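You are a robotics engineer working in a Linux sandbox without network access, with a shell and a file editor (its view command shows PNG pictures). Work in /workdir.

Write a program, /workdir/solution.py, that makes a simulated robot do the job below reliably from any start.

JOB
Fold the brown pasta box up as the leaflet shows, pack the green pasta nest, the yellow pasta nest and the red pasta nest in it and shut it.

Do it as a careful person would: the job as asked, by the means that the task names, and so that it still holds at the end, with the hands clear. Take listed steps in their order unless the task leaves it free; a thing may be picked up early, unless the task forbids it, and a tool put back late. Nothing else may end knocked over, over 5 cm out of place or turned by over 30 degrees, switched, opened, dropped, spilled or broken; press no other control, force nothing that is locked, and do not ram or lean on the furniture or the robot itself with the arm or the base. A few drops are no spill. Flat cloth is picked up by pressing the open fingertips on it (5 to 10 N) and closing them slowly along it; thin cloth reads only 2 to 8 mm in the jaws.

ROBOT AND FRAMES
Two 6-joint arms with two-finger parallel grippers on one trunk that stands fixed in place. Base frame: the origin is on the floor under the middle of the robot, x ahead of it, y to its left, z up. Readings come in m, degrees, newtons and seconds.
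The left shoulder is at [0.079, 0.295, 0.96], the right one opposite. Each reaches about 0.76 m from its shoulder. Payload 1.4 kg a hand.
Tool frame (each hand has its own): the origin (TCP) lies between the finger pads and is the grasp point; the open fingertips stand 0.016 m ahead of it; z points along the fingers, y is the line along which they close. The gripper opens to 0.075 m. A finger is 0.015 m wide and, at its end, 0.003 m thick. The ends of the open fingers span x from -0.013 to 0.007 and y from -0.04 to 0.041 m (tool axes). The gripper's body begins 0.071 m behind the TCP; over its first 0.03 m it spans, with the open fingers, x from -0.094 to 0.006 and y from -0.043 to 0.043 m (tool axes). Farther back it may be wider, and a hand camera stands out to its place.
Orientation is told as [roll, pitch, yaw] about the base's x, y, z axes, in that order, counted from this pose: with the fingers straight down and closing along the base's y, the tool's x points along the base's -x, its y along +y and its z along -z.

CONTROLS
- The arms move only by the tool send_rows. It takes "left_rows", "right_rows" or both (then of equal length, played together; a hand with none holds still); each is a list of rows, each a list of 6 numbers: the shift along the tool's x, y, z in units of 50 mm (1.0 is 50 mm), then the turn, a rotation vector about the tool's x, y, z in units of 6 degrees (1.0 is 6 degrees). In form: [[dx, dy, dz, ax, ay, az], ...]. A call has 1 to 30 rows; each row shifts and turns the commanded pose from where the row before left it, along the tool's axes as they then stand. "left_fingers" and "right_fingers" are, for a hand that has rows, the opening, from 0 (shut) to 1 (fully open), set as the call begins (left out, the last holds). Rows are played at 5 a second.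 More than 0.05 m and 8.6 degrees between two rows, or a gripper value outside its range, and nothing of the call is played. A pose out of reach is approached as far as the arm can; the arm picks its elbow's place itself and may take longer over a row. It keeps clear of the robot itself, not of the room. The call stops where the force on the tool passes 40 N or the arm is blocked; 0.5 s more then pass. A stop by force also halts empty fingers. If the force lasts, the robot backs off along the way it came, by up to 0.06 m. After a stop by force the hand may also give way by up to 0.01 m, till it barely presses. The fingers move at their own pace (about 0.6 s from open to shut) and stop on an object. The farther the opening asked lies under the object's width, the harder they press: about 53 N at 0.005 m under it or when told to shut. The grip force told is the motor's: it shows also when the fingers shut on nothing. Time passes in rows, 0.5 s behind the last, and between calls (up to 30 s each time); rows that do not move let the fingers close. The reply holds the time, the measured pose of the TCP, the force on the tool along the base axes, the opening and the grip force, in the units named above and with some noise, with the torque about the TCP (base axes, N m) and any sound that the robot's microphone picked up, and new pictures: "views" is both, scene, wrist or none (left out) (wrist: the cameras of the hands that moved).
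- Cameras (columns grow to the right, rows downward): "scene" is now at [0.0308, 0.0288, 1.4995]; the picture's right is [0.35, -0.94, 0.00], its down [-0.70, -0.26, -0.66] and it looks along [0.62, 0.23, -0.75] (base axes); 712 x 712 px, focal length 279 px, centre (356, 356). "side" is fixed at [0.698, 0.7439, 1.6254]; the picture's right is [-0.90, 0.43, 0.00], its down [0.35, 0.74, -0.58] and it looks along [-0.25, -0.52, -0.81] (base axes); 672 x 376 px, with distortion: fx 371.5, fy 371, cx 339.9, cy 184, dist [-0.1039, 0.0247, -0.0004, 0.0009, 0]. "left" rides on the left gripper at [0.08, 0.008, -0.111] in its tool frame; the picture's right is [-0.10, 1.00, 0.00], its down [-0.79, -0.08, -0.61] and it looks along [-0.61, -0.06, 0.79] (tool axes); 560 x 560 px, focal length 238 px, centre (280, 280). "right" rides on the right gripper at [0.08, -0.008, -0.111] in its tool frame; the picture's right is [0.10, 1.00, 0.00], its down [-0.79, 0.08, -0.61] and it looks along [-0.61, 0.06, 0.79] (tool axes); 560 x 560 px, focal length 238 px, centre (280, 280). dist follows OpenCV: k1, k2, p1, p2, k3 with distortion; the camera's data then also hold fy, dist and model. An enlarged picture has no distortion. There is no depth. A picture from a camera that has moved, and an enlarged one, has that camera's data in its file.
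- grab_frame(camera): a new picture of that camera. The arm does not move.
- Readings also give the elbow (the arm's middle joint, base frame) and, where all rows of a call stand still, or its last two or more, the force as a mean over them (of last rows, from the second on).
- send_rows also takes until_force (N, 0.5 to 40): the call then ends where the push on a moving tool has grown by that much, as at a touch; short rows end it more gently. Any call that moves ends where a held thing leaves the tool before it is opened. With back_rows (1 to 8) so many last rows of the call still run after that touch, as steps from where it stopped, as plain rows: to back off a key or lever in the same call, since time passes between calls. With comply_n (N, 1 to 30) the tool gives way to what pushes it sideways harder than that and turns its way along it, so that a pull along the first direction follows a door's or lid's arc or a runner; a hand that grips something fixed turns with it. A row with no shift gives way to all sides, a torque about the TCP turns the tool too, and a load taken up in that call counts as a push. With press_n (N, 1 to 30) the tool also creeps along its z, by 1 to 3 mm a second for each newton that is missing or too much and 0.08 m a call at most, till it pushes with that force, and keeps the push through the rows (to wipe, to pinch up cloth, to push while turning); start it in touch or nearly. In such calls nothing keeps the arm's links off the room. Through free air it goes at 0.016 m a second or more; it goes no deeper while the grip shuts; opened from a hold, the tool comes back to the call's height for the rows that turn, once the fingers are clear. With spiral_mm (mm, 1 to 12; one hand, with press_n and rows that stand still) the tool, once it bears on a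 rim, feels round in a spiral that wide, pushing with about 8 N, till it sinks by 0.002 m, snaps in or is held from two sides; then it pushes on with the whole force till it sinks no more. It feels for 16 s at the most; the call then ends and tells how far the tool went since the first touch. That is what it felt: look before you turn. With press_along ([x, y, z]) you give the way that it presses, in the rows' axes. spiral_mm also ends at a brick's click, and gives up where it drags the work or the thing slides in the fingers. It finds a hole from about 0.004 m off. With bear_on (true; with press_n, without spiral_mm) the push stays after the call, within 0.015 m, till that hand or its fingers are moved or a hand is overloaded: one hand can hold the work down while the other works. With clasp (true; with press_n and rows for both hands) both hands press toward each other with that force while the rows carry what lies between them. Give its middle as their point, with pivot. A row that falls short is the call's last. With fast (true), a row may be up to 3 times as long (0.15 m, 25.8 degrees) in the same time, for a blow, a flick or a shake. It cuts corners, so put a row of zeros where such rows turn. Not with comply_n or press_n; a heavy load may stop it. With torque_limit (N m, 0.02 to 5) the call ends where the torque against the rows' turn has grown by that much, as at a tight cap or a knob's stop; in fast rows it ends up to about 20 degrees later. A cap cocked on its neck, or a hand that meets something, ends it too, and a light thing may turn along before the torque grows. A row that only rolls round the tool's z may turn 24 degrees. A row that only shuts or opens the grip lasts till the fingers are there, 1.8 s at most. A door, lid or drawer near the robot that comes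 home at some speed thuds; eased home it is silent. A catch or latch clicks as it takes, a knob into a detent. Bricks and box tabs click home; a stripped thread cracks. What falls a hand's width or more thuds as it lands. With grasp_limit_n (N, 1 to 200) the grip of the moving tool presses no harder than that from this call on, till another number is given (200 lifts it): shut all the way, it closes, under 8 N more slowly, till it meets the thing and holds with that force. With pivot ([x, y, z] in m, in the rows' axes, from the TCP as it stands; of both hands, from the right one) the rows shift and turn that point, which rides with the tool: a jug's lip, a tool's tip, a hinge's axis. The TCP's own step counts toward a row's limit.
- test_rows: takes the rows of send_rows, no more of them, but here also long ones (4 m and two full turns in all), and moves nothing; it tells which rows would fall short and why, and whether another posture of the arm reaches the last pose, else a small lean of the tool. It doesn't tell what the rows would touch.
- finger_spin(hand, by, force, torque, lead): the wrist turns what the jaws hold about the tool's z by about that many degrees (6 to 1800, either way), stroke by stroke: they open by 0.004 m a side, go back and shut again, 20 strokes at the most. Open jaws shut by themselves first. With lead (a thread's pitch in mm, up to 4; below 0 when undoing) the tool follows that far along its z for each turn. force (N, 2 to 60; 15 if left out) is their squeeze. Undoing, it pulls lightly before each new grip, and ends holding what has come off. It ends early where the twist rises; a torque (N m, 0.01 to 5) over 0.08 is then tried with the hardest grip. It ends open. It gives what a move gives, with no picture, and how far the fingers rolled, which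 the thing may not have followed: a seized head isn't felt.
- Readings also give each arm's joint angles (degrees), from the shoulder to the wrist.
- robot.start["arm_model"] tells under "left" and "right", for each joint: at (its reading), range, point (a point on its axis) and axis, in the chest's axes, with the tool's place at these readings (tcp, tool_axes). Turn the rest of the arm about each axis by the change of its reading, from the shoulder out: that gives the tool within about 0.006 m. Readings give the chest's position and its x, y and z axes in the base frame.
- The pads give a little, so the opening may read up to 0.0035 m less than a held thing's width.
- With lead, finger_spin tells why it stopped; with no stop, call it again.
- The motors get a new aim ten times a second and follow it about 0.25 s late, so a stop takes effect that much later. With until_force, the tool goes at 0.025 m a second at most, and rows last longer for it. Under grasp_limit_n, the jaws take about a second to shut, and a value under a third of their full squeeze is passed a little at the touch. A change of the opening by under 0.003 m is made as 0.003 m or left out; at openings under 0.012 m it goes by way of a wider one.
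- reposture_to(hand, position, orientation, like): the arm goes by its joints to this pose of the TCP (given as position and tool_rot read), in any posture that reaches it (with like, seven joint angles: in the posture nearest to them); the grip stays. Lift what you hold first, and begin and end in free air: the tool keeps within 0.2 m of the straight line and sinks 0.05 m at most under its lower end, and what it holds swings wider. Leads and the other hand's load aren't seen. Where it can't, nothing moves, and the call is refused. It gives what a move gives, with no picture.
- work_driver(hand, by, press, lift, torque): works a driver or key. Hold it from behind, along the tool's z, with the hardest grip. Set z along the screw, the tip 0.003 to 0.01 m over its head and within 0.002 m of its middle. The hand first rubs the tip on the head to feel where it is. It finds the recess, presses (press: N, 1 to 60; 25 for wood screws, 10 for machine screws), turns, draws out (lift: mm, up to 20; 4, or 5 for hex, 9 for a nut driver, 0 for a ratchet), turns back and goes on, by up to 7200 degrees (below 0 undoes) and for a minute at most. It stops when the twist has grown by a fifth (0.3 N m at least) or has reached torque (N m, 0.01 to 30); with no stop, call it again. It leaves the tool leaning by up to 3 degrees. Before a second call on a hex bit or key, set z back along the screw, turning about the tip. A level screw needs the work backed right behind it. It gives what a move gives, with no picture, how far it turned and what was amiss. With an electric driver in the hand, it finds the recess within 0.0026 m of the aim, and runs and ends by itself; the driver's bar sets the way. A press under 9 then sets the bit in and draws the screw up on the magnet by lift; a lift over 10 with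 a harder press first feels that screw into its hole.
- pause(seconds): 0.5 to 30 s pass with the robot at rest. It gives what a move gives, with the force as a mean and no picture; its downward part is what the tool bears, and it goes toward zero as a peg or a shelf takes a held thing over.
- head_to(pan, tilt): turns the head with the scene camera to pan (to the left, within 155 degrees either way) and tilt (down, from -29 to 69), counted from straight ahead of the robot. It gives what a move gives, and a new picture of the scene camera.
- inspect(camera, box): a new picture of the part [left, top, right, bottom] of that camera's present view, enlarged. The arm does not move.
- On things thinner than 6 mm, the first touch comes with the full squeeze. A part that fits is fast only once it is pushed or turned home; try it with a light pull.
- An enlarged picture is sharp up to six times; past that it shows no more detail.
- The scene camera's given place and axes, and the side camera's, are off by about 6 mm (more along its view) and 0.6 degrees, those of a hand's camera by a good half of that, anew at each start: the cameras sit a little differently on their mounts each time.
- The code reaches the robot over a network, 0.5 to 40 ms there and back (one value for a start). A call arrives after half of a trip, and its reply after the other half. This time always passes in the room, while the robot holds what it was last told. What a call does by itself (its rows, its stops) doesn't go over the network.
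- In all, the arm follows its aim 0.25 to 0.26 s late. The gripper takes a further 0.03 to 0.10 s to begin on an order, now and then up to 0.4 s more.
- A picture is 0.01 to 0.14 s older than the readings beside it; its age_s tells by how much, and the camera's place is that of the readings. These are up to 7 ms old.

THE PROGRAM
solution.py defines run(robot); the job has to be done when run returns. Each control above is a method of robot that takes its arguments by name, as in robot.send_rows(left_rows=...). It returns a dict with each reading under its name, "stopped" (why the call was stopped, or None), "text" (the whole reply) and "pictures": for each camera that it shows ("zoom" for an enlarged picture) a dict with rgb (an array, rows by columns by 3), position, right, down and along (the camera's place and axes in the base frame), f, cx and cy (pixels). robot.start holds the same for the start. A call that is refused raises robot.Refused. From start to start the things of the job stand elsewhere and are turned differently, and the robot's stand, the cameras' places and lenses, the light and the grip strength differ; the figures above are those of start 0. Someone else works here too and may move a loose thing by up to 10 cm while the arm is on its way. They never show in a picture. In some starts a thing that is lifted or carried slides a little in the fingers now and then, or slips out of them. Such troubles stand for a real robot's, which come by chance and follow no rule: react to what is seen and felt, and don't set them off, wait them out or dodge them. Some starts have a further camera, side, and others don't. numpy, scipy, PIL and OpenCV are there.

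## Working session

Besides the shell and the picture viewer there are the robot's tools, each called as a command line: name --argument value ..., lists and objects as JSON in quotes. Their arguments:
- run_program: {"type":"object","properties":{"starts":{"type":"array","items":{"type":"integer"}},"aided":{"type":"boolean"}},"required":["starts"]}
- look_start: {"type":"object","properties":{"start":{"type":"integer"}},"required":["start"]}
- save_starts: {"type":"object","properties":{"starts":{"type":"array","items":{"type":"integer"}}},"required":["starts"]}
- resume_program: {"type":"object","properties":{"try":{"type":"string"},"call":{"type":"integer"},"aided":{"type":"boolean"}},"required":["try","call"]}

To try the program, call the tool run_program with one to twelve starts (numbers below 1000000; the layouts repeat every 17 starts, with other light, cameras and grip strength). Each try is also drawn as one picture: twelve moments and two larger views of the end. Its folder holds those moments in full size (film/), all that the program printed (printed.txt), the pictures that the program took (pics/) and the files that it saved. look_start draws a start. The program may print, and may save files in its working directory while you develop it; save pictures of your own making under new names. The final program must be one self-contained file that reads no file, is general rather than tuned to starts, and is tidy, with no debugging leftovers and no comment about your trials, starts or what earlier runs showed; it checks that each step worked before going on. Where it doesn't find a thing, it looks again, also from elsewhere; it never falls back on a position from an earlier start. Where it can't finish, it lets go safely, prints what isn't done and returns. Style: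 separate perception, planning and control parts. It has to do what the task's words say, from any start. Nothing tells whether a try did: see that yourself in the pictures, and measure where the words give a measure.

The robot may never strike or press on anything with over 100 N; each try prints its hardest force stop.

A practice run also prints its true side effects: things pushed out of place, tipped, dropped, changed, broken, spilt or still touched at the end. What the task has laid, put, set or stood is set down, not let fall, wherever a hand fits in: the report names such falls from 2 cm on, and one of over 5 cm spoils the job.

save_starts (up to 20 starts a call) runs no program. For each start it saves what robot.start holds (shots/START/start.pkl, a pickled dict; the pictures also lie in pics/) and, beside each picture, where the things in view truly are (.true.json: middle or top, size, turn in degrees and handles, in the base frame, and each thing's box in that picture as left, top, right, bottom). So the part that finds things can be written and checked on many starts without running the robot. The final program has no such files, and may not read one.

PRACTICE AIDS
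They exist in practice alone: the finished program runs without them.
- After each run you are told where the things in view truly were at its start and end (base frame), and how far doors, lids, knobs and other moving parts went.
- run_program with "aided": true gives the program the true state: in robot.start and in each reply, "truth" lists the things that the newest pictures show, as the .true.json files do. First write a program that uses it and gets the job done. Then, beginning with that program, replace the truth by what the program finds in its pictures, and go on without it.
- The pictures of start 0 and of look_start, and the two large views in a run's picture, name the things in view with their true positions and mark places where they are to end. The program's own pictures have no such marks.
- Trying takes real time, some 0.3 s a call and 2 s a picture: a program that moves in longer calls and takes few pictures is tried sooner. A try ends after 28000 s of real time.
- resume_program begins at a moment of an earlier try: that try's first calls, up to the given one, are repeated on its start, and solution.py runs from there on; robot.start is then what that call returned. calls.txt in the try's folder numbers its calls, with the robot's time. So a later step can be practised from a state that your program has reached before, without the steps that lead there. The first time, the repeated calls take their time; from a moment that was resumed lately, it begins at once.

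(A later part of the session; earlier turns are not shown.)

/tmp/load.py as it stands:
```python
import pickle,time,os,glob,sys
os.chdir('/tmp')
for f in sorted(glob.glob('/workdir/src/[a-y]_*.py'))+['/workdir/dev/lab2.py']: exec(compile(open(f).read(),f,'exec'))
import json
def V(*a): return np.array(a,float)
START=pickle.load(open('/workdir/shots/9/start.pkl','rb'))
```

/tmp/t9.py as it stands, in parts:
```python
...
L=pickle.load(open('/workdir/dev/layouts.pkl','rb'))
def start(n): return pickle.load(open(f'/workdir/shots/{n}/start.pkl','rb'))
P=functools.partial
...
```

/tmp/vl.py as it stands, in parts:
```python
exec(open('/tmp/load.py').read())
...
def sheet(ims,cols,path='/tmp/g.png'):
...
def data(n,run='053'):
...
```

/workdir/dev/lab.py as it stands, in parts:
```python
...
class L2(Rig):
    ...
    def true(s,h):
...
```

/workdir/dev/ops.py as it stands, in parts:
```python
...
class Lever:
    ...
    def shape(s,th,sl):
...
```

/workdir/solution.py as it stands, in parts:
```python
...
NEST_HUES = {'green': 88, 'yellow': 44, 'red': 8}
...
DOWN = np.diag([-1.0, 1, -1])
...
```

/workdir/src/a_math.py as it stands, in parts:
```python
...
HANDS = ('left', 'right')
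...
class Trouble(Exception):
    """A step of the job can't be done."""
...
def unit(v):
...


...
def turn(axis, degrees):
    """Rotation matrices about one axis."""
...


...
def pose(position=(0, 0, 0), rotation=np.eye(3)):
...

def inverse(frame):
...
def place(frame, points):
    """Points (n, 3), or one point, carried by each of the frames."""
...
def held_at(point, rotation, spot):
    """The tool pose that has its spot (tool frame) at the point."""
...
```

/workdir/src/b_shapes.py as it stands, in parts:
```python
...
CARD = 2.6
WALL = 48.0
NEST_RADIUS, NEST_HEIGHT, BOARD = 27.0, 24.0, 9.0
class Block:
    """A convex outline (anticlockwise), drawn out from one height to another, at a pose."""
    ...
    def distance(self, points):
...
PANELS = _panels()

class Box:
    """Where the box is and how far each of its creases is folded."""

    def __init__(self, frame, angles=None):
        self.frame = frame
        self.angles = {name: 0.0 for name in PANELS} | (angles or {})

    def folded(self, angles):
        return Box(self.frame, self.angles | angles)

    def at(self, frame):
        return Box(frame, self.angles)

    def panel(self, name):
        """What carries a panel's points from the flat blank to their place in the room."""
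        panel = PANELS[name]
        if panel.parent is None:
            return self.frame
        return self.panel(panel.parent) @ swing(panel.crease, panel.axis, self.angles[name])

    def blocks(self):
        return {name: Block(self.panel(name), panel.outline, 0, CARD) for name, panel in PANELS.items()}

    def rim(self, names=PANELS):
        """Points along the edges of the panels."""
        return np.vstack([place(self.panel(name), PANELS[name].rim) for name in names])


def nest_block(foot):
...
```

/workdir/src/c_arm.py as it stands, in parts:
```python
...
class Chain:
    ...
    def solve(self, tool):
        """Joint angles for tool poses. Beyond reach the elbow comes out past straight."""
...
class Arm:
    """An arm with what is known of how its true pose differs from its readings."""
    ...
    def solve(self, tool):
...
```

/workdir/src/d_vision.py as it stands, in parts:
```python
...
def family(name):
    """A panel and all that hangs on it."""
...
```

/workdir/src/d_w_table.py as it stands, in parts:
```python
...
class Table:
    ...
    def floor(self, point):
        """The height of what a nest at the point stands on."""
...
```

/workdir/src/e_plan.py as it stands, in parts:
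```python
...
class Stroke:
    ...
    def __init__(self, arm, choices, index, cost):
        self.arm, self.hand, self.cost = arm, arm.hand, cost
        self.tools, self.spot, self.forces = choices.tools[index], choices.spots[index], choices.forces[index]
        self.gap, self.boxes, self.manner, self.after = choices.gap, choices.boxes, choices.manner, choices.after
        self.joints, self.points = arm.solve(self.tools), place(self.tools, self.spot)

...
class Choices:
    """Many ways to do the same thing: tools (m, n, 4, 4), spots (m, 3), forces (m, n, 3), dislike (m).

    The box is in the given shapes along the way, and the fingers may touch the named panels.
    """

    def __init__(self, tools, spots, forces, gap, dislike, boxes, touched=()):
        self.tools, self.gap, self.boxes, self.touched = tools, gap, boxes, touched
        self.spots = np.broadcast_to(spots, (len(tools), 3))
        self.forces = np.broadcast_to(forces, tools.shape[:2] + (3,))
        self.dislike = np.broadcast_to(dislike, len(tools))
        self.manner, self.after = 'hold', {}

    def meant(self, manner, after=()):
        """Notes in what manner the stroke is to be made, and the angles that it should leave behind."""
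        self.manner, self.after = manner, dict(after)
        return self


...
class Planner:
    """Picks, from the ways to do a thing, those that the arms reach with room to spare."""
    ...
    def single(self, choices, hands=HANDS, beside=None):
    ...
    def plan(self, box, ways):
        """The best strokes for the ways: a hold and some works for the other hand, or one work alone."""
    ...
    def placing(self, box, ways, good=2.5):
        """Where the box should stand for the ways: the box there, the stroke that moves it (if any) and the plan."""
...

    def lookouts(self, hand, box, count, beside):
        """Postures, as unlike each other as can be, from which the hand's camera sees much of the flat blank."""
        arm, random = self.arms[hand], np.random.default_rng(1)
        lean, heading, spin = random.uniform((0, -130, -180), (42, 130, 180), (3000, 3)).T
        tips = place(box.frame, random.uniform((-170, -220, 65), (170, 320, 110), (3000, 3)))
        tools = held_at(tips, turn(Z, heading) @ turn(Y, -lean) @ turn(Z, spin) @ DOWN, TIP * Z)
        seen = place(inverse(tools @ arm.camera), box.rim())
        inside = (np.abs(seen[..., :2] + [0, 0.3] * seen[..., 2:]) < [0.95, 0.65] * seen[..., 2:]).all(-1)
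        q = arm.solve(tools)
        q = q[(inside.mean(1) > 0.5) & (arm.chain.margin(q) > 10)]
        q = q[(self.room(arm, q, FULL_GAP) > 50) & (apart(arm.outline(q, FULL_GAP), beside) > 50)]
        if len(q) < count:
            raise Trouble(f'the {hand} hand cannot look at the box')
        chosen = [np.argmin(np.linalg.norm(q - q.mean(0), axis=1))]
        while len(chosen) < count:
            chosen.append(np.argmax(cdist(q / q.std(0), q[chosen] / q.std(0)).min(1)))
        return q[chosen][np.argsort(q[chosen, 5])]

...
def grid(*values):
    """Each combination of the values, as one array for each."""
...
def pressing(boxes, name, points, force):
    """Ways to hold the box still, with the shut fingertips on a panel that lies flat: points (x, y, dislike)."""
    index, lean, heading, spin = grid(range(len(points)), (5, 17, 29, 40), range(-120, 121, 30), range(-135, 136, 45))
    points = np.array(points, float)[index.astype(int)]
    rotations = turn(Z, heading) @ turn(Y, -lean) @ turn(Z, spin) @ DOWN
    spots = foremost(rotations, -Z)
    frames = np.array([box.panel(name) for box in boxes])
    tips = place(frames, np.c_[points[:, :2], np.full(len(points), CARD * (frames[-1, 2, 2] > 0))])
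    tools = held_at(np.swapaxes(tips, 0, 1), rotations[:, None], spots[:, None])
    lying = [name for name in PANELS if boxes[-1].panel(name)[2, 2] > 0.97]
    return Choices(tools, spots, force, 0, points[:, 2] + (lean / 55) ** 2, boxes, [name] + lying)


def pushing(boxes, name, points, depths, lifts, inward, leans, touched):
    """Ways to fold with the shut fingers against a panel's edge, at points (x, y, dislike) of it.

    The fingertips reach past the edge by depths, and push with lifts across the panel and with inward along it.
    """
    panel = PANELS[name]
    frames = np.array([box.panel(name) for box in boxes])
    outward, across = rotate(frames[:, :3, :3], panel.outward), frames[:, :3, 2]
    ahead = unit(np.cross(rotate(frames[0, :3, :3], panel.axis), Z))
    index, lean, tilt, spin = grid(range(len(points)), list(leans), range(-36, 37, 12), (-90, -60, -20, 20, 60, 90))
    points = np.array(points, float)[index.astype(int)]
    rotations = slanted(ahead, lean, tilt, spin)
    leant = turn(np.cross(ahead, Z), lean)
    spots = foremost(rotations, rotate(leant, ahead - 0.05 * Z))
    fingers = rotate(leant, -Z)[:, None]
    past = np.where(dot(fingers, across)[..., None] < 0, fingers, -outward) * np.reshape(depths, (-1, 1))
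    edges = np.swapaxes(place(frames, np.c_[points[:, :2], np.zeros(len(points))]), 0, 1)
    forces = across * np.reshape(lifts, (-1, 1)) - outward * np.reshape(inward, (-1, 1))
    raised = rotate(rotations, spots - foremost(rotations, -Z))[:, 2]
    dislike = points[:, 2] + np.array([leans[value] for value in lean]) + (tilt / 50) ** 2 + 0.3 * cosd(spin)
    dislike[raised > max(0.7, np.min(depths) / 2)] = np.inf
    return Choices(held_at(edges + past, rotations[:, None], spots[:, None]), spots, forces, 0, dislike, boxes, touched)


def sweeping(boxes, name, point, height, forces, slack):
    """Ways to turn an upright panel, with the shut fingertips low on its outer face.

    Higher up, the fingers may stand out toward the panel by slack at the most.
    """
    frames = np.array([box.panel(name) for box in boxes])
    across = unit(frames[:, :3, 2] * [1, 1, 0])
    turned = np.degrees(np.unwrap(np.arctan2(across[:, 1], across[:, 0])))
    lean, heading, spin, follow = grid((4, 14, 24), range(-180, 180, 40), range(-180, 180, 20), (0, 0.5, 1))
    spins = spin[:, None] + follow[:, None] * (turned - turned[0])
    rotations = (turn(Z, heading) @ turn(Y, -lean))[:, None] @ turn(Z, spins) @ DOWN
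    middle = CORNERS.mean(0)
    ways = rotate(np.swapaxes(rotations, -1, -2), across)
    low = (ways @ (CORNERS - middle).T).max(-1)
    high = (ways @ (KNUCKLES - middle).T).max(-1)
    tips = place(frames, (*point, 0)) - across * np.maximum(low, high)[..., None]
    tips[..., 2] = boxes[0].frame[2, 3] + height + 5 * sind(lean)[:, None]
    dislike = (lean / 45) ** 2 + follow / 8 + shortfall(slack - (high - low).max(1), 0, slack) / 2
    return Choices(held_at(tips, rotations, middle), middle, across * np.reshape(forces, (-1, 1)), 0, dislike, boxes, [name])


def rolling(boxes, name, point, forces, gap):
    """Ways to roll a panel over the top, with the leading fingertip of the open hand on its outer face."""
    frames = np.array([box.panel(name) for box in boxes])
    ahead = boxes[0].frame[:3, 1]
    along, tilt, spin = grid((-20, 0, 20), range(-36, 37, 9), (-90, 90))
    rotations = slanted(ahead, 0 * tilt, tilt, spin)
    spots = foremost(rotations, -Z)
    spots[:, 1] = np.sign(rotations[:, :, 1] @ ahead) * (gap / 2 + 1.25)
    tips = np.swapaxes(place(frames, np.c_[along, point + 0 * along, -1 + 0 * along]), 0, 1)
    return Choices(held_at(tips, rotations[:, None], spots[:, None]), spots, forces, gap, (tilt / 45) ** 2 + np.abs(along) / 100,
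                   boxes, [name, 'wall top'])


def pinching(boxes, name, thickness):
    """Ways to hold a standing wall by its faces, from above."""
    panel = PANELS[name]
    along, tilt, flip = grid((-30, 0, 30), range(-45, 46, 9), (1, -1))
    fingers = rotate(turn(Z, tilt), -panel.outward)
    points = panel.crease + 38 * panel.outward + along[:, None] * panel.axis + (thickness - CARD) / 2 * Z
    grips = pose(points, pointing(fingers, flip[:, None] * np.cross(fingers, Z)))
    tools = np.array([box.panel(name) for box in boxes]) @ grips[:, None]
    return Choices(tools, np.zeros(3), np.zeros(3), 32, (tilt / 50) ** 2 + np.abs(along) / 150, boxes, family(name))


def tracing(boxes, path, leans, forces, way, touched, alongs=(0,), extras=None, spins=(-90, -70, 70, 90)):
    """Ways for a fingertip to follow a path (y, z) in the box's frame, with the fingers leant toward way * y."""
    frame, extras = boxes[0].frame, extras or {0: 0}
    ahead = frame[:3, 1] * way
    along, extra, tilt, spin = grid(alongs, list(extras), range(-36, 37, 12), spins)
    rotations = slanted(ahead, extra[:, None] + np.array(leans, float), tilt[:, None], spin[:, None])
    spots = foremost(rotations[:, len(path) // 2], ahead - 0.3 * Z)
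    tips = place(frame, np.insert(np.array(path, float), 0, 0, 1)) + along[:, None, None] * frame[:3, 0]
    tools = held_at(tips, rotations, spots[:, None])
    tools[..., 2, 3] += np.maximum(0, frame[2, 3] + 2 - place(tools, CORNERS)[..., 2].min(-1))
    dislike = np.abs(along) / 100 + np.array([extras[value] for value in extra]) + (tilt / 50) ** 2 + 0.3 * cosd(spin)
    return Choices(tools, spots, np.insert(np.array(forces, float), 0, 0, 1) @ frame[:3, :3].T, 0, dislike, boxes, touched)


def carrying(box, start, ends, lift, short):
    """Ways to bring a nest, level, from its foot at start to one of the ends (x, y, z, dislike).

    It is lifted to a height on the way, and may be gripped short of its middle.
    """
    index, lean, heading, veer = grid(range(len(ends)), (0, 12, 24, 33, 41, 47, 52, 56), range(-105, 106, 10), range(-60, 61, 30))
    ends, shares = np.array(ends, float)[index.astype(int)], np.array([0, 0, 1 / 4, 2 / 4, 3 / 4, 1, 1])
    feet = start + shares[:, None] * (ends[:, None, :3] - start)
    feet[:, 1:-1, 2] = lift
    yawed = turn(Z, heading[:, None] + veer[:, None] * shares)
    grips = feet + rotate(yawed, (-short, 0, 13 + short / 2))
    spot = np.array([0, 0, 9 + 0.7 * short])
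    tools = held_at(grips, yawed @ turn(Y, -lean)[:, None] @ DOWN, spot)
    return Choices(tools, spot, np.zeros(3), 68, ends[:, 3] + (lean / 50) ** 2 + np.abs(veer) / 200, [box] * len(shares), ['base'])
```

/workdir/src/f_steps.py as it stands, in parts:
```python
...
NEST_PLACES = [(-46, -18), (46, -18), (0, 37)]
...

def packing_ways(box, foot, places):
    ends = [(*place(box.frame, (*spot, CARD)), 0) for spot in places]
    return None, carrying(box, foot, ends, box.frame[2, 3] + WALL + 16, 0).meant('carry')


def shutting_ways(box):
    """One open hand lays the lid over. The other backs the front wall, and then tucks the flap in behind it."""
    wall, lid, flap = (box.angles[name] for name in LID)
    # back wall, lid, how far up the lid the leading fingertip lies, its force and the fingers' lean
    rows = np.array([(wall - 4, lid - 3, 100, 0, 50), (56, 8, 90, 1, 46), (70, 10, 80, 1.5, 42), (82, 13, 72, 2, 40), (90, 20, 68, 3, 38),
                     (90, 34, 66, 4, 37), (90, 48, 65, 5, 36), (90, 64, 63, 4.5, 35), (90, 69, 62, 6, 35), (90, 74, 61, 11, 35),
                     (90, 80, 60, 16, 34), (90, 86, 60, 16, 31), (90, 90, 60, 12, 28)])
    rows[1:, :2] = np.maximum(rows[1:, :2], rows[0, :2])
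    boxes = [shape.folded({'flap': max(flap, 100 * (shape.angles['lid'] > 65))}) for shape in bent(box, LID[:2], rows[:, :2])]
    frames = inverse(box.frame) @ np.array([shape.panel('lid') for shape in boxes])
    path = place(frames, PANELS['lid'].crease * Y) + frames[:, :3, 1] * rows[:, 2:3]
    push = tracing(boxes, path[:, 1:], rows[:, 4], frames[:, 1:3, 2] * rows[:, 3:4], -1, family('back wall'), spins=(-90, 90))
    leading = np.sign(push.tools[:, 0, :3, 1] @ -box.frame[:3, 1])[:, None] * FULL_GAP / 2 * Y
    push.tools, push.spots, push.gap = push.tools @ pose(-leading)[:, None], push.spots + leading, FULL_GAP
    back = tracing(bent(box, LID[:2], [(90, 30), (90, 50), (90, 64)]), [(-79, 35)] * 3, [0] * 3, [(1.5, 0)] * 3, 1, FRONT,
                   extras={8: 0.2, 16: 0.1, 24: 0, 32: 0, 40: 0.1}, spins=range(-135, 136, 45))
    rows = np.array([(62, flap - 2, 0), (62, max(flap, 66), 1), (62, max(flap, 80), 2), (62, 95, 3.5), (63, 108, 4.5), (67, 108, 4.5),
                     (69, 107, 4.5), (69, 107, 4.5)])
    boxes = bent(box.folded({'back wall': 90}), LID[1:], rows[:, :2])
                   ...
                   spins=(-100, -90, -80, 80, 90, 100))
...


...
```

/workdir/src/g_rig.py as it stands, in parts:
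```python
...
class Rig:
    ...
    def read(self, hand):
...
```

```bash
cd /workdir; python - <<'E'
import pickle
for n in range(17):
    S=pickle.load(open(f'shots/{n}/start.pkl','rb'))
    print(n,[(k,p['rgb'].shape[:2],round(p['f']),'dist' in p) for k,p in S['pictures'].items()])
E
cat > /tmp/t11.py <<'E'
exec(open('/tmp/t9.py').read().split("if __name__")[0])
PL={0:(469,141,46),1:(436,64,44),2:(478,100,44),3:(425,51,0),4:(430,61,1),5:(473,107,45),6:(478,148,46),7:(456,107,45),8:(390,35,0),9:(478,112,45),10:(470,101,45),11:(431,50,0),12:(449,103,45),13:(469,122,45),14:(496,179,46),15:(440,58,0),16:(500,141,46)}
TRAY={n:90 for n in PANELS if n!='base'}|{'back wall':43,'lid':7,'flap':52}
for n in range(17):
    box,T,nests=L[n]; S=start(n); arms={h:Arm(S,h) for h in HANDS}; box=Box(pose((*PL[n][:2],750),turn(Z,PL[n][2])),TRAY)
    feet={c:p-24*Z for c,p in nests.items()}; free=list(NEST_PLACES); out=f'{n}:'
    for c in NEST_HUES:
        pl=Planner(arms,T,[p for k,p in feet.items() if k!=c]); t=time.time(); out+=f' | {c} r={np.hypot(feet[c][0]-60,feet[c][1]+300):.0f}'
        for short in (0,5,10,15,20):
            k=pl.single(carrying(box,feet[c],[(*place(box.frame,(*s,CARD)),0) for s in free],750+64,short))
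            if k: break
        if not k: out+=' NONE'; continue
        i=np.argmin([np.linalg.norm(place(box.frame,(*s,0))-k.points[-1]) for s in free]); s=free.pop(i); feet[c]=place(box.frame,(*s,CARD))
        out+=f' s{short} {k.hand[0]}{k.cost:.1f} {s} lean {np.degrees(np.arccos(-k.tools[0,2,2])):.0f}'
    print(out)
E
python /tmp/t11.py
```

```text
0 [('scene', (712, 712), 279, False), ('right', (560, 560), 238, False), ('left', (560, 560), 238, False), ('side', (376, 672), 372, True)]
1 [('scene', (712, 712), 356, False), ('right', (560, 560), 238, False), ('left', (560, 560), 238, False), ('side', (376, 672), 463, True)]
2 [('scene', (712, 712), 314, False), ('right', (560, 560), 238, False), ('left', (560, 560), 238, False), ('side', (376, 672), 467, True)]
3 [('scene', (712, 712), 326, False), ('right', (560, 560), 238, False), ('left', (560, 560), 238, False), ('side', (376, 672), 428, True)]
4 [('scene', (712, 712), 299, False), ('right', (560, 560), 238, False), ('left', (560, 560), 238, False), ('side', (376, 672), 474, True)]
5 [('scene', (712, 712), 346, False), ('right', (560, 560), 238, False), ('left', (560, 560), 238, False), ('side', (376, 672), 474, True)]
6 [('scene', (712, 712), 302, False), ('right', (560, 560), 238, False), ('left', (560, 560), 238, False), ('side', (376, 672), 474, True)]
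7 [('scene', (712, 712), 348, False), ('right', (560, 560), 238, False), ('left', (560, 560), 238, False), ('side', (376, 672), 393, True)]
8 [('scene', (712, 712), 314, False), ('right', (560, 560), 238, False), ('left', (560, 560), 238, False), ('side', (376, 672), 474, True)]
9 [('scene', (712, 712), 331, False), ('right', (560, 560), 238, False), ('left', (560, 560), 238, False), ('side', (376, 672), 446, True)]
10 [('scene', (712, 712), 369, False), ('right', (560, 560), 238, False), ('left', (560, 560), 238, False), ('side', (376, 672), 416, True)]
11 [('scene', (712, 712), 360, False), ('right', (560, 560), 238, False), ('left', (560, 560), 238, False), ('side', (376, 672), 474, True)]
12 [('scene', (712, 712), 307, False), ('right', (560, 560), 238, False), ('left', (560, 560), 238, False), ('side', (376, 672), 474, True)]
13 [('scene', (712, 712), 284, False), ('right', (560, 560), 238, False), ('left', (560, 560), 238, False), ('side', (376, 672), 474, True)]
14 [('scene', (712, 712), 281, False), ('right', (560, 560), 238, False), ('left', (560, 560), 238, False), ('side', (376, 672), 448, True)]
15 [('scene', (712, 712), 320, False), ('right', (560, 560), 238, False), ('left', (560, 560), 238, False), ('side', (376, 672), 327, True)]
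16 [('scene', (712, 712), 274, False), ('right', (560, 560), 238, False), ('left', (560, 560), 238, False), ('side', (376, 672), 474, True)]
0: | green r=542 s0 r0.4 (-46, -18) lean 24 | yellow r=628 s0 r0.9 (0, 37) lean 41 | red r=714 s20 r1.3 (46, -18) lean 52
1: | green r=505 s0 r0.2 (-46, -18) lean 12 | yellow r=577 s0 r0.6 (46, -18) lean 33 | red r=654 s0 r1.2 (0, 37) lean 47
2: | green r=465 s0 r0.5 (-46, -18) lean 24 | yellow r=547 s0 r0.6 (0, 37) lean 33 | red r=632 s5 l1.3 (46, -18) lean 41
3: | green r=333 s0 r0.0 (-46, -18) lean 0 | yellow r=411 s0 r0.3 (0, 37) lean 24 | red r=493 s0 r0.5 (46, -18) lean 24
4: | green r=336 s0 r0.1 (-46, -18) lean 12 | yellow r=421 s0 r0.3 (0, 37) lean 24 | red r=508 s0 r0.5 (46, -18) lean 24
5: | green r=490 s0 r0.4 (-46, -18) lean 24 | yellow r=565 s0 r0.6 (0, 37) lean 33 | red r=644 s10 r1.0 (46, -18) lean 41
6: | green r=526 s0 r0.4 (-46, -18) lean 24 | yellow r=605 s0 r0.7 (0, 37) lean 33 | red r=686 s15 r1.3 (46, -18) lean 47
7: | green r=558 s0 r0.3 (0, 37) lean 24 | yellow r=629 s5 r1.6 (46, -18) lean 33 | red r=704 NONE
8: | green r=488 s0 r0.1 (0, 37) lean 12 | yellow r=554 s0 r0.5 (46, -18) lean 24 | red r=628 s5 r1.7 (-46, -18) lean 33
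9: | green r=596 s0 r0.6 (0, 37) lean 33 | yellow r=530 s0 r0.4 (-46, -18) lean 24 | red r=473 s10 r1.0 (46, -18) lean 41
10: | green r=535 s0 r0.3 (0, 37) lean 24 | yellow r=608 s0 r0.7 (-46, -18) lean 33 | red r=685 s20 r1.1 (46, -18) lean 47
11: | green r=387 s0 r0.1 (-46, -18) lean 0 | yellow r=470 s0 r0.3 (0, 37) lean 24 | red r=555 s0 r0.5 (46, -18) lean 24
12: | green r=463 s0 r0.1 (-46, -18) lean 12 | yellow r=538 s0 r0.3 (0, 37) lean 24 | red r=617 s0 r0.6 (46, -18) lean 33
13: | green r=563 s0 r0.4 (-46, -18) lean 24 | yellow r=647 s0 r1.0 (0, 37) lean 41 | red r=733 s20 l1.6 (46, -18) lean 41
14: | green r=419 s0 l0.3 (0, 37) lean 24 | yellow r=509 s0 l0.6 (46, -18) lean 33 | red r=599 s0 r0.6 (-46, -18) lean 33
15: | green r=391 s0 r0.1 (-46, -18) lean 12 | yellow r=474 s0 r0.3 (0, 37) lean 24 | red r=558 s0 r0.5 (46, -18) lean 24
16: | green r=561 s0 r0.5 (-46, -18) lean 24 | yellow r=641 s0 r1.0 (0, 37) lean 41 | red r=723 s20 r1.4 (46, -18) lean 52
```

```bash
cd /workdir; cat > /tmp/t12.py <<'E'
exec(open('/tmp/t9.py').read().split("if __name__")[0])
a=Arm(START,'right'); print(np.degrees(a.chain.low),np.degrees(a.chain.high),a.chain.points[0])
for z in (772,778,783):
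  for lean in (47,52,56,60,64):
    r=np.arange(640,780,1.); T=held_at(np.c_[a.chain.points[0,0]+r,a.chain.points[0,1]+0*r,z+0*r],turn(Y,-lean)@DOWN,V(0,0,13)); q=np.degrees(a.solve(T))
    cam=place(T[0],(82,0,-113))
    print(z,lean,[r[q[:,2]>e].max() for e in (32,24,16,10)],'cam z',round(cam[2]-750-16),'back',round(T[0,0,3]-cam[0]), q[q[:,2]>16][-1])
for n in range(17):
    p=L[n][2]['red']; print(n,[round(np.linalg.norm((p-Arm(START,h).chain.points[0])[:2])) for h in HANDS],end='; ')
E
python /tmp/t12.py; python - <<'E'
import json
for t in json.load(open('/workdir/shots/13/pics/000_scene.true.json'))['things']:
    if 'nest' in t['name'] or 'board' in t['name']: print(t)
E
```

```text
[-148.  -88.    2.  -88.    2. -118.] [173. 118. 175.  88. 178. 118.] [  60.  -299.9  919. ]
772 47 [np.float64(684.0), np.float64(689.0), np.float64(691.0), np.float64(694.0)] cam z 32 back 139 [ 0.  86.6 16.9 29.5 90.  -0. ]
772 52 [np.float64(702.0), np.float64(706.0), np.float64(708.0), np.float64(711.0)] cam z 19 back 140 [ 0.  86.7 19.9 21.4 90.  -0. ]
772 56 [np.float64(714.0), np.float64(719.0), np.float64(721.0), np.float64(724.0)] cam z 8 back 140 [ 0.  88.6 18.9 16.5 90.  -0. ]
772 60 [np.float64(726.0), np.float64(731.0), np.float64(732.0), np.float64(735.0)] cam z -2 back 139 [ 0.  89.  21.1  9.9 90.  -0. ]
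772 64 [np.float64(736.0), np.float64(741.0), np.float64(743.0), np.float64(746.0)] cam z -12 back 138 [ 0.  92.4 17.3  6.3 90.  -0. ]
778 47 [np.float64(684.0), np.float64(688.0), np.float64(690.0), np.float64(693.0)] cam z 38 back 139 [ 0.  84.  20.8 28.2 90.  -0. ]
778 52 [np.float64(702.0), np.float64(706.0), np.float64(708.0), np.float64(711.0)] cam z 25 back 140 [ 0.  86.2 19.6 22.2 90.  -0. ]
778 56 [np.float64(715.0), np.float64(719.0), np.float64(721.0), np.float64(724.0)] cam z 14 back 140 [ 0.  87.7 19.3 17.  90.  -0. ]
778 60 [np.float64(726.0), np.float64(731.0), np.float64(733.0), np.float64(736.0)] cam z 4 back 139 [ 0.  90.  17.7 12.3 90.  -0. ]
778 64 [np.float64(737.0), np.float64(741.0), np.float64(743.0), np.float64(746.0)] cam z -6 back 138 [ 0.  90.7 19.5  5.8 90.  -0. ]
783 47 [np.float64(684.0), np.float64(688.0), np.float64(690.0), np.float64(693.0)] cam z 43 back 139 [ 0.  83.9 19.8 29.3 90.  -0. ]
783 52 [np.float64(702.0), np.float64(706.0), np.float64(708.0), np.float64(711.0)] cam z 30 back 140 [ 0.  85.9 19.1 23.  90.  -0. ]
783 56 [np.float64(715.0), np.float64(719.0), np.float64(721.0), np.float64(724.0)] cam z 19 back 140 [ 0.  87.1 19.4 17.5 90.  -0. ]
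783 60 [np.float64(726.0), np.float64(731.0), np.float64(733.0), np.float64(736.0)] cam z 9 back 139 [ 0.  89.  18.5 12.5 90.  -0. ]
783 64 [np.float64(737.0), np.float64(741.0), np.float64(743.0), np.float64(746.0)] cam z -1 back 138 [ 0.  89.6 20.6  5.8 90.  -0. ]
0 [707, 714]; 1 [680, 654]; 2 [660, 632]; 3 [656, 492]; 4 [642, 508]; 5 [678, 644]; 6 [755, 686]; 7 [730, 704]; 8 [753, 628]; 9 [683, 473]; 10 [790, 685]; 11 [708, 555]; 12 [685, 617]; 13 [682, 733]; 14 [607, 599]; 15 [679, 558]; 16 [722, 723]; {'name': 'green pasta nest', 'centre': [0.574, -0.07, 0.771], 'size': [0.054, 0.054, 0.024], 'yaw': -44.0, 'tilt': 0, 'foot_top_z': [0.759, 0.783], 'box': [422, 288, 441, 307]}
{'name': 'yellow pasta nest', 'centre': [0.636, -0.005, 0.771], 'size': [0.054, 0.054, 0.024], 'yaw': 6.0, 'tilt': 0, 'foot_top_z': [0.759, 0.783], 'box': [404, 269, 423, 287]}
{'name': 'red pasta nest', 'centre': [0.698, 0.06, 0.771], 'size': [0.054, 0.054, 0.024], 'yaw': 56.0, 'tilt': 0, 'foot_top_z': [0.759, 0.783], 'box': [388, 251, 405, 267]}
```

```bash
cd /workdir; python - <<'E'
exec(open('/tmp/vl.py').read())
D=data(0); im=D['head'][2]['pictures']['zoom']['rgb']; D=data(10); im2=D['head'][2]['pictures']['zoom']['rgb']
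sheet([im,im2],2)
E
```

```text
(no output)
```

View /tmp/g.png

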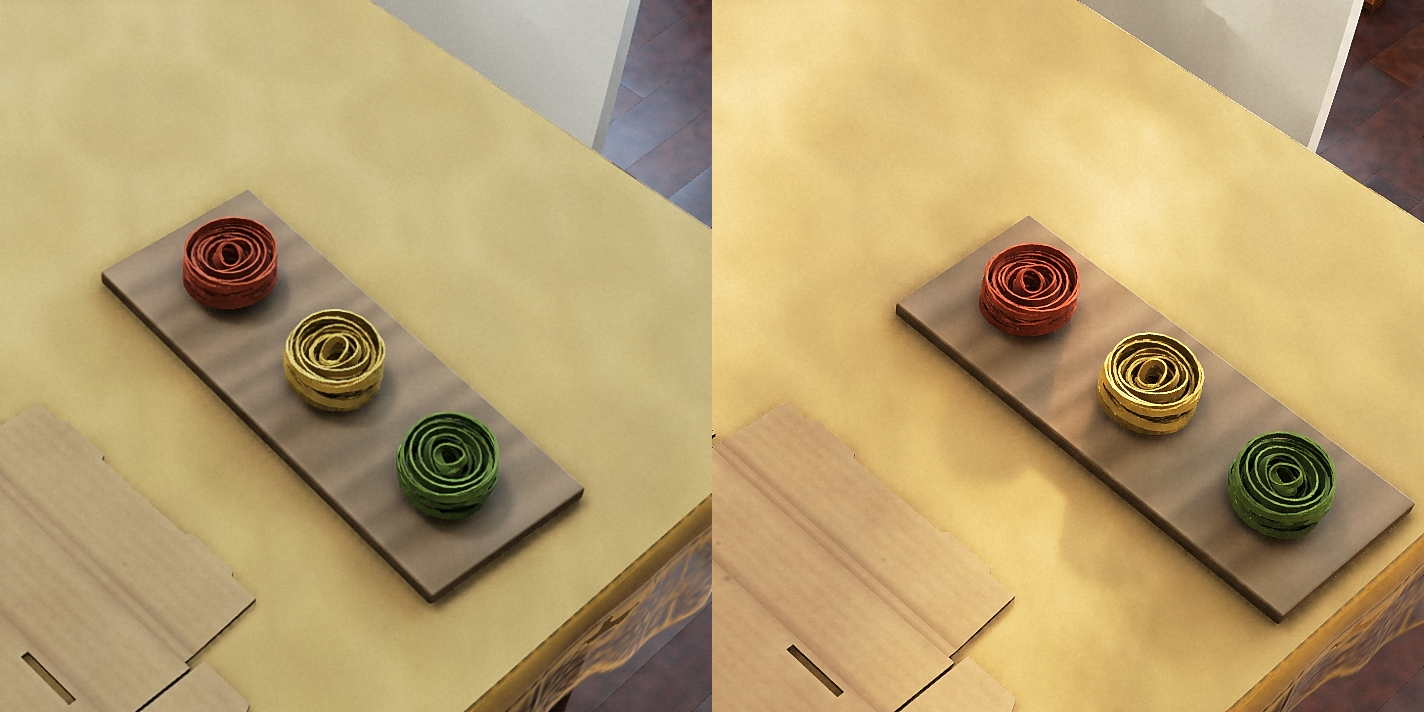

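```bash
cd /workdir; python - <<'E'
s=open('src/e_plan.py').read()
old=s[s.index("def carrying("):]
new='''def carrying(box, start, ends, lift, leans, short=0):
    """Ways to bring a nest, level, from its foot at start to one of the ends (x, y, z, dislike).

    It is lifted to a height on the way, and may be gripped short of its middle. Steeply leant fingers grip higher up.
    """
    index, lean, heading, veer = grid(range(len(ends)), leans, range(-104, 105, 8), range(-60, 61, 20))
    ends, shares = np.array(ends, float)[index.astype(int)], np.array([0, 0, 1 / 4, 2 / 4, 3 / 4, 1, 1])
    feet = start + shares[:, None] * (ends[:, None, :3] - start)
    feet[:, 1:-1, 2] = lift
    yawed = turn(Z, heading[:, None] + veer[:, None] * shares)
    grips = feet - short * yawed[..., 0] + np.interp(lean, (0, 45, 56), (10, 13, 20))[:, None, None] * Z
    spot = np.array([0, 0, 12.0])
    tools = held_at(grips, yawed @ turn(Y, -lean)[:, None] @ DOWN, spot)
    dislike = ends[:, 3] + (lean / 50) ** 2 + np.abs(veer) / 200
    return Choices(tools, spot, np.zeros(3), 2 * NEST_RADIUS + 9, dislike, [box] * len(shares), ['base'], Z)
'''
s=s.replace(old,new)
s=s.replace('''    The box is in the given shapes along the way, and the fingers may touch the named panels.
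    """

    def __init__(self, tools, spots, forces, gap, dislike, boxes, touched=()):
        self.tools, self.gap, self.boxes, self.touched = tools, gap, boxes, touched
''','''    The box is in the given shapes along the way, the fingers may touch the named panels, and they come in from entry.
    """

    def __init__(self, tools, spots, forces, gap, dislike, boxes, touched, entry):
        self.tools, self.gap, self.boxes, self.touched, self.entry = tools, gap, boxes, touched, entry
''')
s=s.replace("self.gap, self.boxes, self.manner, self.after = choices.gap, choices.boxes, choices.manner, choices.after","self.gap, self.boxes, self.entry = choices.gap, choices.boxes, choices.entry\n        self.manner, self.after = choices.manner, choices.after")
s=s.replace("boxes, [name] + lying)","boxes, [name] + lying, Z)")
s=s.replace("spots, forces, 0, dislike, boxes, touched)","spots, forces, 0, dislike, boxes, touched, -ahead)")
s=s.replace("    return Choices(held_at(tips, rotations, middle), middle, across * np.reshape(forces, (-1, 1)), 0, dislike, boxes, [name])","    forces = across * np.reshape(forces, (-1, 1))\n    return Choices(held_at(tips, rotations, middle), middle, forces, 0, dislike, boxes, [name], -across[0])")
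s=s.replace("boxes, [name, 'wall top'])","boxes, [name, 'wall top'], -ahead)")
s=s.replace("boxes, family(name))","boxes, family(name), Z)")
s=s.replace("    return Choices(tools, spots, np.insert(np.array(forces, float), 0, 0, 1) @ frame[:3, :3].T, 0, dislike, boxes, touched)","    forces = np.insert(np.array(forces, float), 0, 0, 1) @ frame[:3, :3].T\n    return Choices(tools, spots, forces, 0, dislike, boxes, touched, -ahead)")
open('src/e_plan.py','w').write(s)
E
grep -n "Choices(" src/*.py | cut -c1-170
cat > /tmp/t11.py <<'E'
exec(open('/tmp/t9.py').read().split("if __name__")[0])
PL={0:(469,141,46),1:(436,64,44),2:(478,100,44),3:(425,51,0),4:(430,61,1),5:(473,107,45),6:(478,148,46),7:(456,107,45),8:(390,35,0),9:(478,112,45),10:(470,101,45),11:(431,50,0),12:(449,103,45),13:(469,122,45),14:(496,179,46),15:(440,58,0),16:(500,141,46)}
TRAY={n:90 for n in PANELS if n!='base'}|{'back wall':43,'lid':7,'flap':52}
for n in range(17):
    box,T,nests=L[n]; S=start(n); arms={h:Arm(S,h) for h in HANDS}; box=Box(pose((*PL[n][:2],750),turn(Z,PL[n][2])),TRAY)
    feet={c:p-24*Z for c,p in nests.items()}; out=f'{n}:'; t=time.time()
    for c in NEST_HUES:
      out+=' |'
      for s in NEST_PLACES:
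        pl=Planner(arms,T,[place(box.frame,(*o,CARD)) for o in NEST_PLACES if o!=s])
        k=pl.single(carrying(box,feet[c],[(*place(box.frame,(*s,CARD)),0)],750+64,(0,12,20,27,34,40,46)))
        out+='  ---  ' if not k else f' {k.hand[0]}{k.cost:.1f}/{np.degrees(np.arccos(-k.tools[0,2,2])):2.0f}'
    print(out,round(time.time()-t))
E
python /tmp/t11.py
```

```text
src/e_plan.py:265:    return Choices(tools, spots, force, 0, points[:, 2] + (lean / 55) ** 2, boxes, [name] + lying, Z)
src/e_plan.py:289:    return Choices(held_at(edges + past, rotations[:, None], spots[:, None]), spots, forces, 0, dislike, boxes, touched, -ahead)
src/e_plan.py:311:    return Choices(held_at(tips, rotations, middle), middle, forces, 0, dislike, boxes, [name], -across[0])
src/e_plan.py:323:    return Choices(held_at(tips, rotations[:, None], spots[:, None]), spots, forces, gap, (tilt / 45) ** 2 + np.abs(along) / 100,
src/e_plan.py:335:    return Choices(tools, np.zeros(3), np.zeros(3), 32, (tilt / 50) ** 2 + np.abs(along) / 150, boxes, family(name), Z)
src/e_plan.py:350:    return Choices(tools, spots, forces, 0, dislike, boxes, touched, -ahead)
src/e_plan.py:367:    return Choices(tools, spot, np.zeros(3), 2 * NEST_RADIUS + 9, dislike, [box] * len(shares), ['base'], Z)
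0: | r0.2/20 l1.4/40 r0.5/34 | r0.9/40  ---   r0.6/40 |  ---    ---    ---   1
1: | r0.1/12 r0.3/27 r0.2/20 | r0.3/27 r0.3/27 r0.3/27 | r1.7/40 r2.0/40 r0.9/46 1
2: | r0.2/20 r0.8/34 r0.3/27 | r0.2/20 r0.8/34 r0.3/27 | r0.8/40  ---   r0.7/40 1
3: | r0.0/ 0 l0.2/20 l0.2/20 | r0.0/ 0 r0.2/20 r0.2/20 | r0.1/12 r0.2/20 r0.2/20 1
4: | r0.1/12 l0.2/20 l0.2/20 | r0.1/12 r0.2/20 r0.2/20 | r0.1/12 r0.2/20 r0.2/20 1
5: | r0.2/20 r0.9/34 r0.3/27 | r0.3/27 r0.9/34 r0.3/27 | r0.9/40  ---   r0.7/40 1
6: | r0.3/27  ---   r0.5/34 | r0.5/34  ---   r0.5/34 |  ---    ---    ---   0
7: | r0.3/20 r0.5/34 r0.3/27 | r0.9/40 r1.6/34 r0.7/40 |  ---    ---    ---   1
8: | r0.1/12 r0.1/ 0 r0.1/12 | r0.2/20 r0.2/20 r0.2/20 | r1.3/40 r1.1/40 r0.6/40 1
9: | r0.6/34  ---   r0.5/34 | r0.2/20  ---   r0.3/27 | r0.2/20  ---   r0.3/27 1
10: | r0.2/20 r0.6/34 r0.3/27 | r0.5/34 r0.6/34 r0.5/34 |  ---    ---    ---   0
11: | r0.1/ 0 r0.2/20 r0.2/20 | r0.1/12 r0.2/20 r0.2/20 | r0.2/20 r0.2/20 r0.2/20 1
12: | r0.1/12 r0.5/34 r0.3/27 | r0.2/20 r0.5/34 r0.3/27 | r0.5/34 r0.5/34 r0.5/34 1
13: | r0.3/27 l0.7/40 r0.3/27 | r1.0/40  ---   r0.7/40 |  ---    ---    ---   1
14: | l0.3/27 l0.3/27 l0.3/27 | l0.4/27 l0.4/27 l0.4/27 | r0.5/34 l0.5/34 l0.6/34 1
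15: | r0.1/12 r0.2/20 r0.2/20 | r0.1/12 r0.2/20 r0.2/20 | r0.3/20 r0.3/27 r0.2/20 1
16: | r0.3/27  ---   r0.5/34 | r1.0/40  ---   r0.6/40 |  ---    ---    ---   1
```

```bash
cd /workdir; python - <<'E'
s=open('src/b_shapes.py').read()
old=s[s.index('class Box:'):s.index('    def panel(self, name):')]
new='''class Box:
    """Where the box is, how far each of its creases is folded, and where on its base which nests stand."""

    def __init__(self, frame, angles=None, nests=None):
        self.frame, self.nests = frame, nests or {}
        self.angles = {name: 0.0 for name in PANELS} | (angles or {})

    def folded(self, angles):
        return Box(self.frame, self.angles | angles, self.nests)

    def at(self, frame):
        return Box(frame, self.angles, self.nests)

    def holding(self, nests):
        return Box(self.frame, self.angles, nests)

'''
s=s.replace(old,new)
s=s.replace('''        return {name: Block(self.panel(name), panel.outline, 0, CARD) for name, panel in PANELS.items()}
''','''        return ({name: Block(self.panel(name), panel.outline, 0, CARD) for name, panel in PANELS.items()}
                | {colour: nest_block(place(self.frame, (*spot, CARD))) for colour, spot in self.nests.items()})
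''')
open('src/b_shapes.py','w').write(s)

s=open('src/f_steps.py').read()
old=s[s.index('def packing_ways'):s.index('def shutting_ways')]
new='''def packing_ways(box, foot):
    """The free place that is farthest from the robot is filled first, so that the hand need not reach over a nest."""
    free = [place(box.frame, (*spot, CARD)) for spot in NEST_PLACES
            if all(np.linalg.norm(np.subtract(spot, taken)) > 2 * NEST_RADIUS + 3 for taken in box.nests.values())]
    if not free:
        raise Trouble('no place is left in the box')
    ends = [(*end, 1.2 * rank) for rank, end in enumerate(sorted(free, key=lambda end: -np.hypot(*end[:2])))]
    return None, carrying(box, foot, ends, box.frame[2, 3] + WALL + 16, (0, 12, 20, 27, 34, 40, 46)).meant('carry')


def fetching_ways(box, foot, ends, short):
    return None, carrying(box, foot, ends, foot[2] + 14, (27, 34, 40, 46, 50, 53, 56, 58), short).meant('carry')


'''
s=s.replace(old,new)
open('src/f_steps.py','w').write(s)

s=open('src/e_plan.py').read()
s=s.replace('''    def lookouts(self''','''    def remoteness(self, point):
        """How far the point lies from the nearer shoulder, seen from above."""
        return min(np.linalg.norm((point - arm.chain.points[0])[:2]) for arm in self.arms.values())

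    def depots(self, foot, box):
        """The best flat and free places (x, y, z, dislike) to which a remote nest can be fetched."""
        found = []
        for ahead, aside in zip(*grid(*[range(-180, 181, 20)] * 2)):
            point = foot + (ahead, aside, 0)
            point[2] = self.table.floor(point)
            floors = {self.table.floor(point + 34 * way) for way in (X, Y, -X, -Y, unit(X + Y), unit(X - Y), unit(Y - X), -unit(X + Y))}
            things = self.table.tall + self.low[len(self.table.low):] + list(box.blocks().values())
            if len(floors) == 1 and self.table.top.distance(point) < -50 and min(thing.distance(point + 12 * Z) for thing in things) > 55:
                found.append((*point, max(self.remoteness(point) - 560, 0) / 40 + np.hypot(ahead, aside) / 200))
        return sorted(found, key=lambda end: end[3])[:12:2]

    def lookouts(self''')
open('src/e_plan.py','w').write(s)
E
cat > /tmp/t11.py <<'E'
exec(open('/tmp/t9.py').read().split("if __name__")[0])
PL={0:(469,141,46),1:(436,64,44),2:(478,100,44),3:(425,51,0),4:(430,61,1),5:(473,107,45),6:(478,148,46),7:(456,107,45),8:(390,35,0),9:(478,112,45),10:(470,101,45),11:(431,50,0),12:(449,103,45),13:(469,122,45),14:(496,179,46),15:(440,58,0),16:(500,141,46)}
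TRAY={n:90 for n in PANELS if n!='base'}|{'back wall':43,'lid':7,'flap':52}
lean=lambda k:round(np.degrees(np.arccos(-k.tools[0,2,2])))
for n in range(17):
    box,T,nests=L[n]; S=start(n); arms={h:Arm(S,h) for h in HANDS}; box=Box(pose((*PL[n][:2],750),turn(Z,PL[n][2])),TRAY)
    feet={c:p-24*Z for c,p in nests.items()}; out=f'{n}:'; t=time.time()
    for c in NEST_HUES:
        foot=feet.pop(c); pl=Planner(arms,T,feet.values()); out+=' |'
        p=pl.plan(box,P(packing_ways,foot=foot))
        if (not p or p[0].cost>1.5) and pl.remoteness(foot)>600:
            ends=pl.depots(foot,box)
            for short in (0,5,9):
                p=pl.plan(box,P(fetching_ways,foot=foot,ends=ends,short=short))
                if p: break
            if not p: out+=' NO FETCH'; continue
            k=p[0]; foot=min(ends,key=lambda e:np.linalg.norm(e[:3]-k.points[-1])); foot=V(*foot[:3]); out+=f' fetch s{short} {k.hand[0]}{k.cost:.1f}/{lean(k)} to r={pl.remoteness(foot):.0f},z{foot[2]:.0f}'
        r=pl.placing(box,P(packing_ways,foot=foot))
        if not r: out+=' NONE'; continue
        box,mv,(k,)=r; s=place(inverse(box.frame),k.points[-1])[:2].round(); box=box.holding(box.nests|{c:s})
        out+=f" {'MOVE ' if mv else ''}{k.hand[0]}{k.cost:.1f}/{lean(k)} {s}"
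    print(out,round(time.time()-t))
E
python /tmp/t11.py
```

```text
0: | l1.4/40 [ 46. -18.] | r0.6/40 [ 0. 37.] | fetch s0 l2.2/56 to r=557,z759 r0.2/20 [-46. -18.] 2
1: | r0.3/27 [ 46. -18.] | r0.3/27 [ 0. 37.] | fetch s0 r1.2/40 to r=557,z759 r0.2/20 [-46. -18.] 1
2: | r0.8/34 [ 46. -18.] | r0.3/27 [ 0. 37.] | r0.8/40 [-46. -18.] 1
3: | l0.2/20 [ 46. -18.] | r0.2/20 [ 0. 37.] | r0.1/12 [-46. -18.] 1
4: | l0.2/20 [ 46. -18.] | r0.2/20 [ 0. 37.] | r0.1/12 [-46. -18.] 1
5: | r0.9/34 [ 46. -18.] | r0.3/27 [ 0. 37.] | r0.9/40 [-46. -18.] 1
6: | r1.7/34 [ 0. 37.] | fetch s0 r0.7/34 to r=561,z759 r1.5/27 [-46. -18.] | fetch s0 r1.7/50 to r=554,z759 MOVE r0.5/34 [ 46. -18.] 3
7: | r0.5/34 [ 46. -18.] | r0.6/40 [ 0. 37.] | fetch s0 r2.2/56 to r=557,z759 r0.2/20 [-46. -18.] 1
8: | r0.1/0 [ 46. -18.] | r0.2/20 [ 0. 37.] | r1.3/40 [-46. -18.] 1
9: | r1.7/34 [ 0. 37.] | r1.4/20 [-46. -18.] | MOVE r0.5/34 [ 46. -18.] 2
10: | r0.6/34 [ 46. -18.] | r0.5/34 [ 0. 37.] | fetch s0 r1.7/50 to r=557,z750 r0.2/20 [-46. -18.] 1
11: | r0.2/20 [ 46. -18.] | r0.2/20 [ 0. 37.] | r0.2/20 [-46. -18.] 1
12: | r0.5/34 [ 46. -18.] | r0.3/27 [ 0. 37.] | r0.5/34 [-46. -18.] 1
13: | l0.7/40 [ 46. -18.] | r0.6/40 [ 0. 37.] | fetch s0 l2.3/53 to r=544,z750 l0.2/20 [-46. -18.] 2
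14: | l0.3/27 [ 46. -18.] | l0.4/27 [-0. 37.] | r0.5/34 [-46. -18.] 1
15: | r0.2/20 [ 46. -18.] | r0.2/20 [ 0. 37.] | r0.3/20 [-46. -18.] 1
16: | r1.7/34 [ 0. 37.] | fetch s0 r1.1/40 to r=560,z759 l1.0/40 [ 46. -18.] | fetch s0 l3.2/58 to r=548,z759 r0.3/27 [-46. -18.] 2
```

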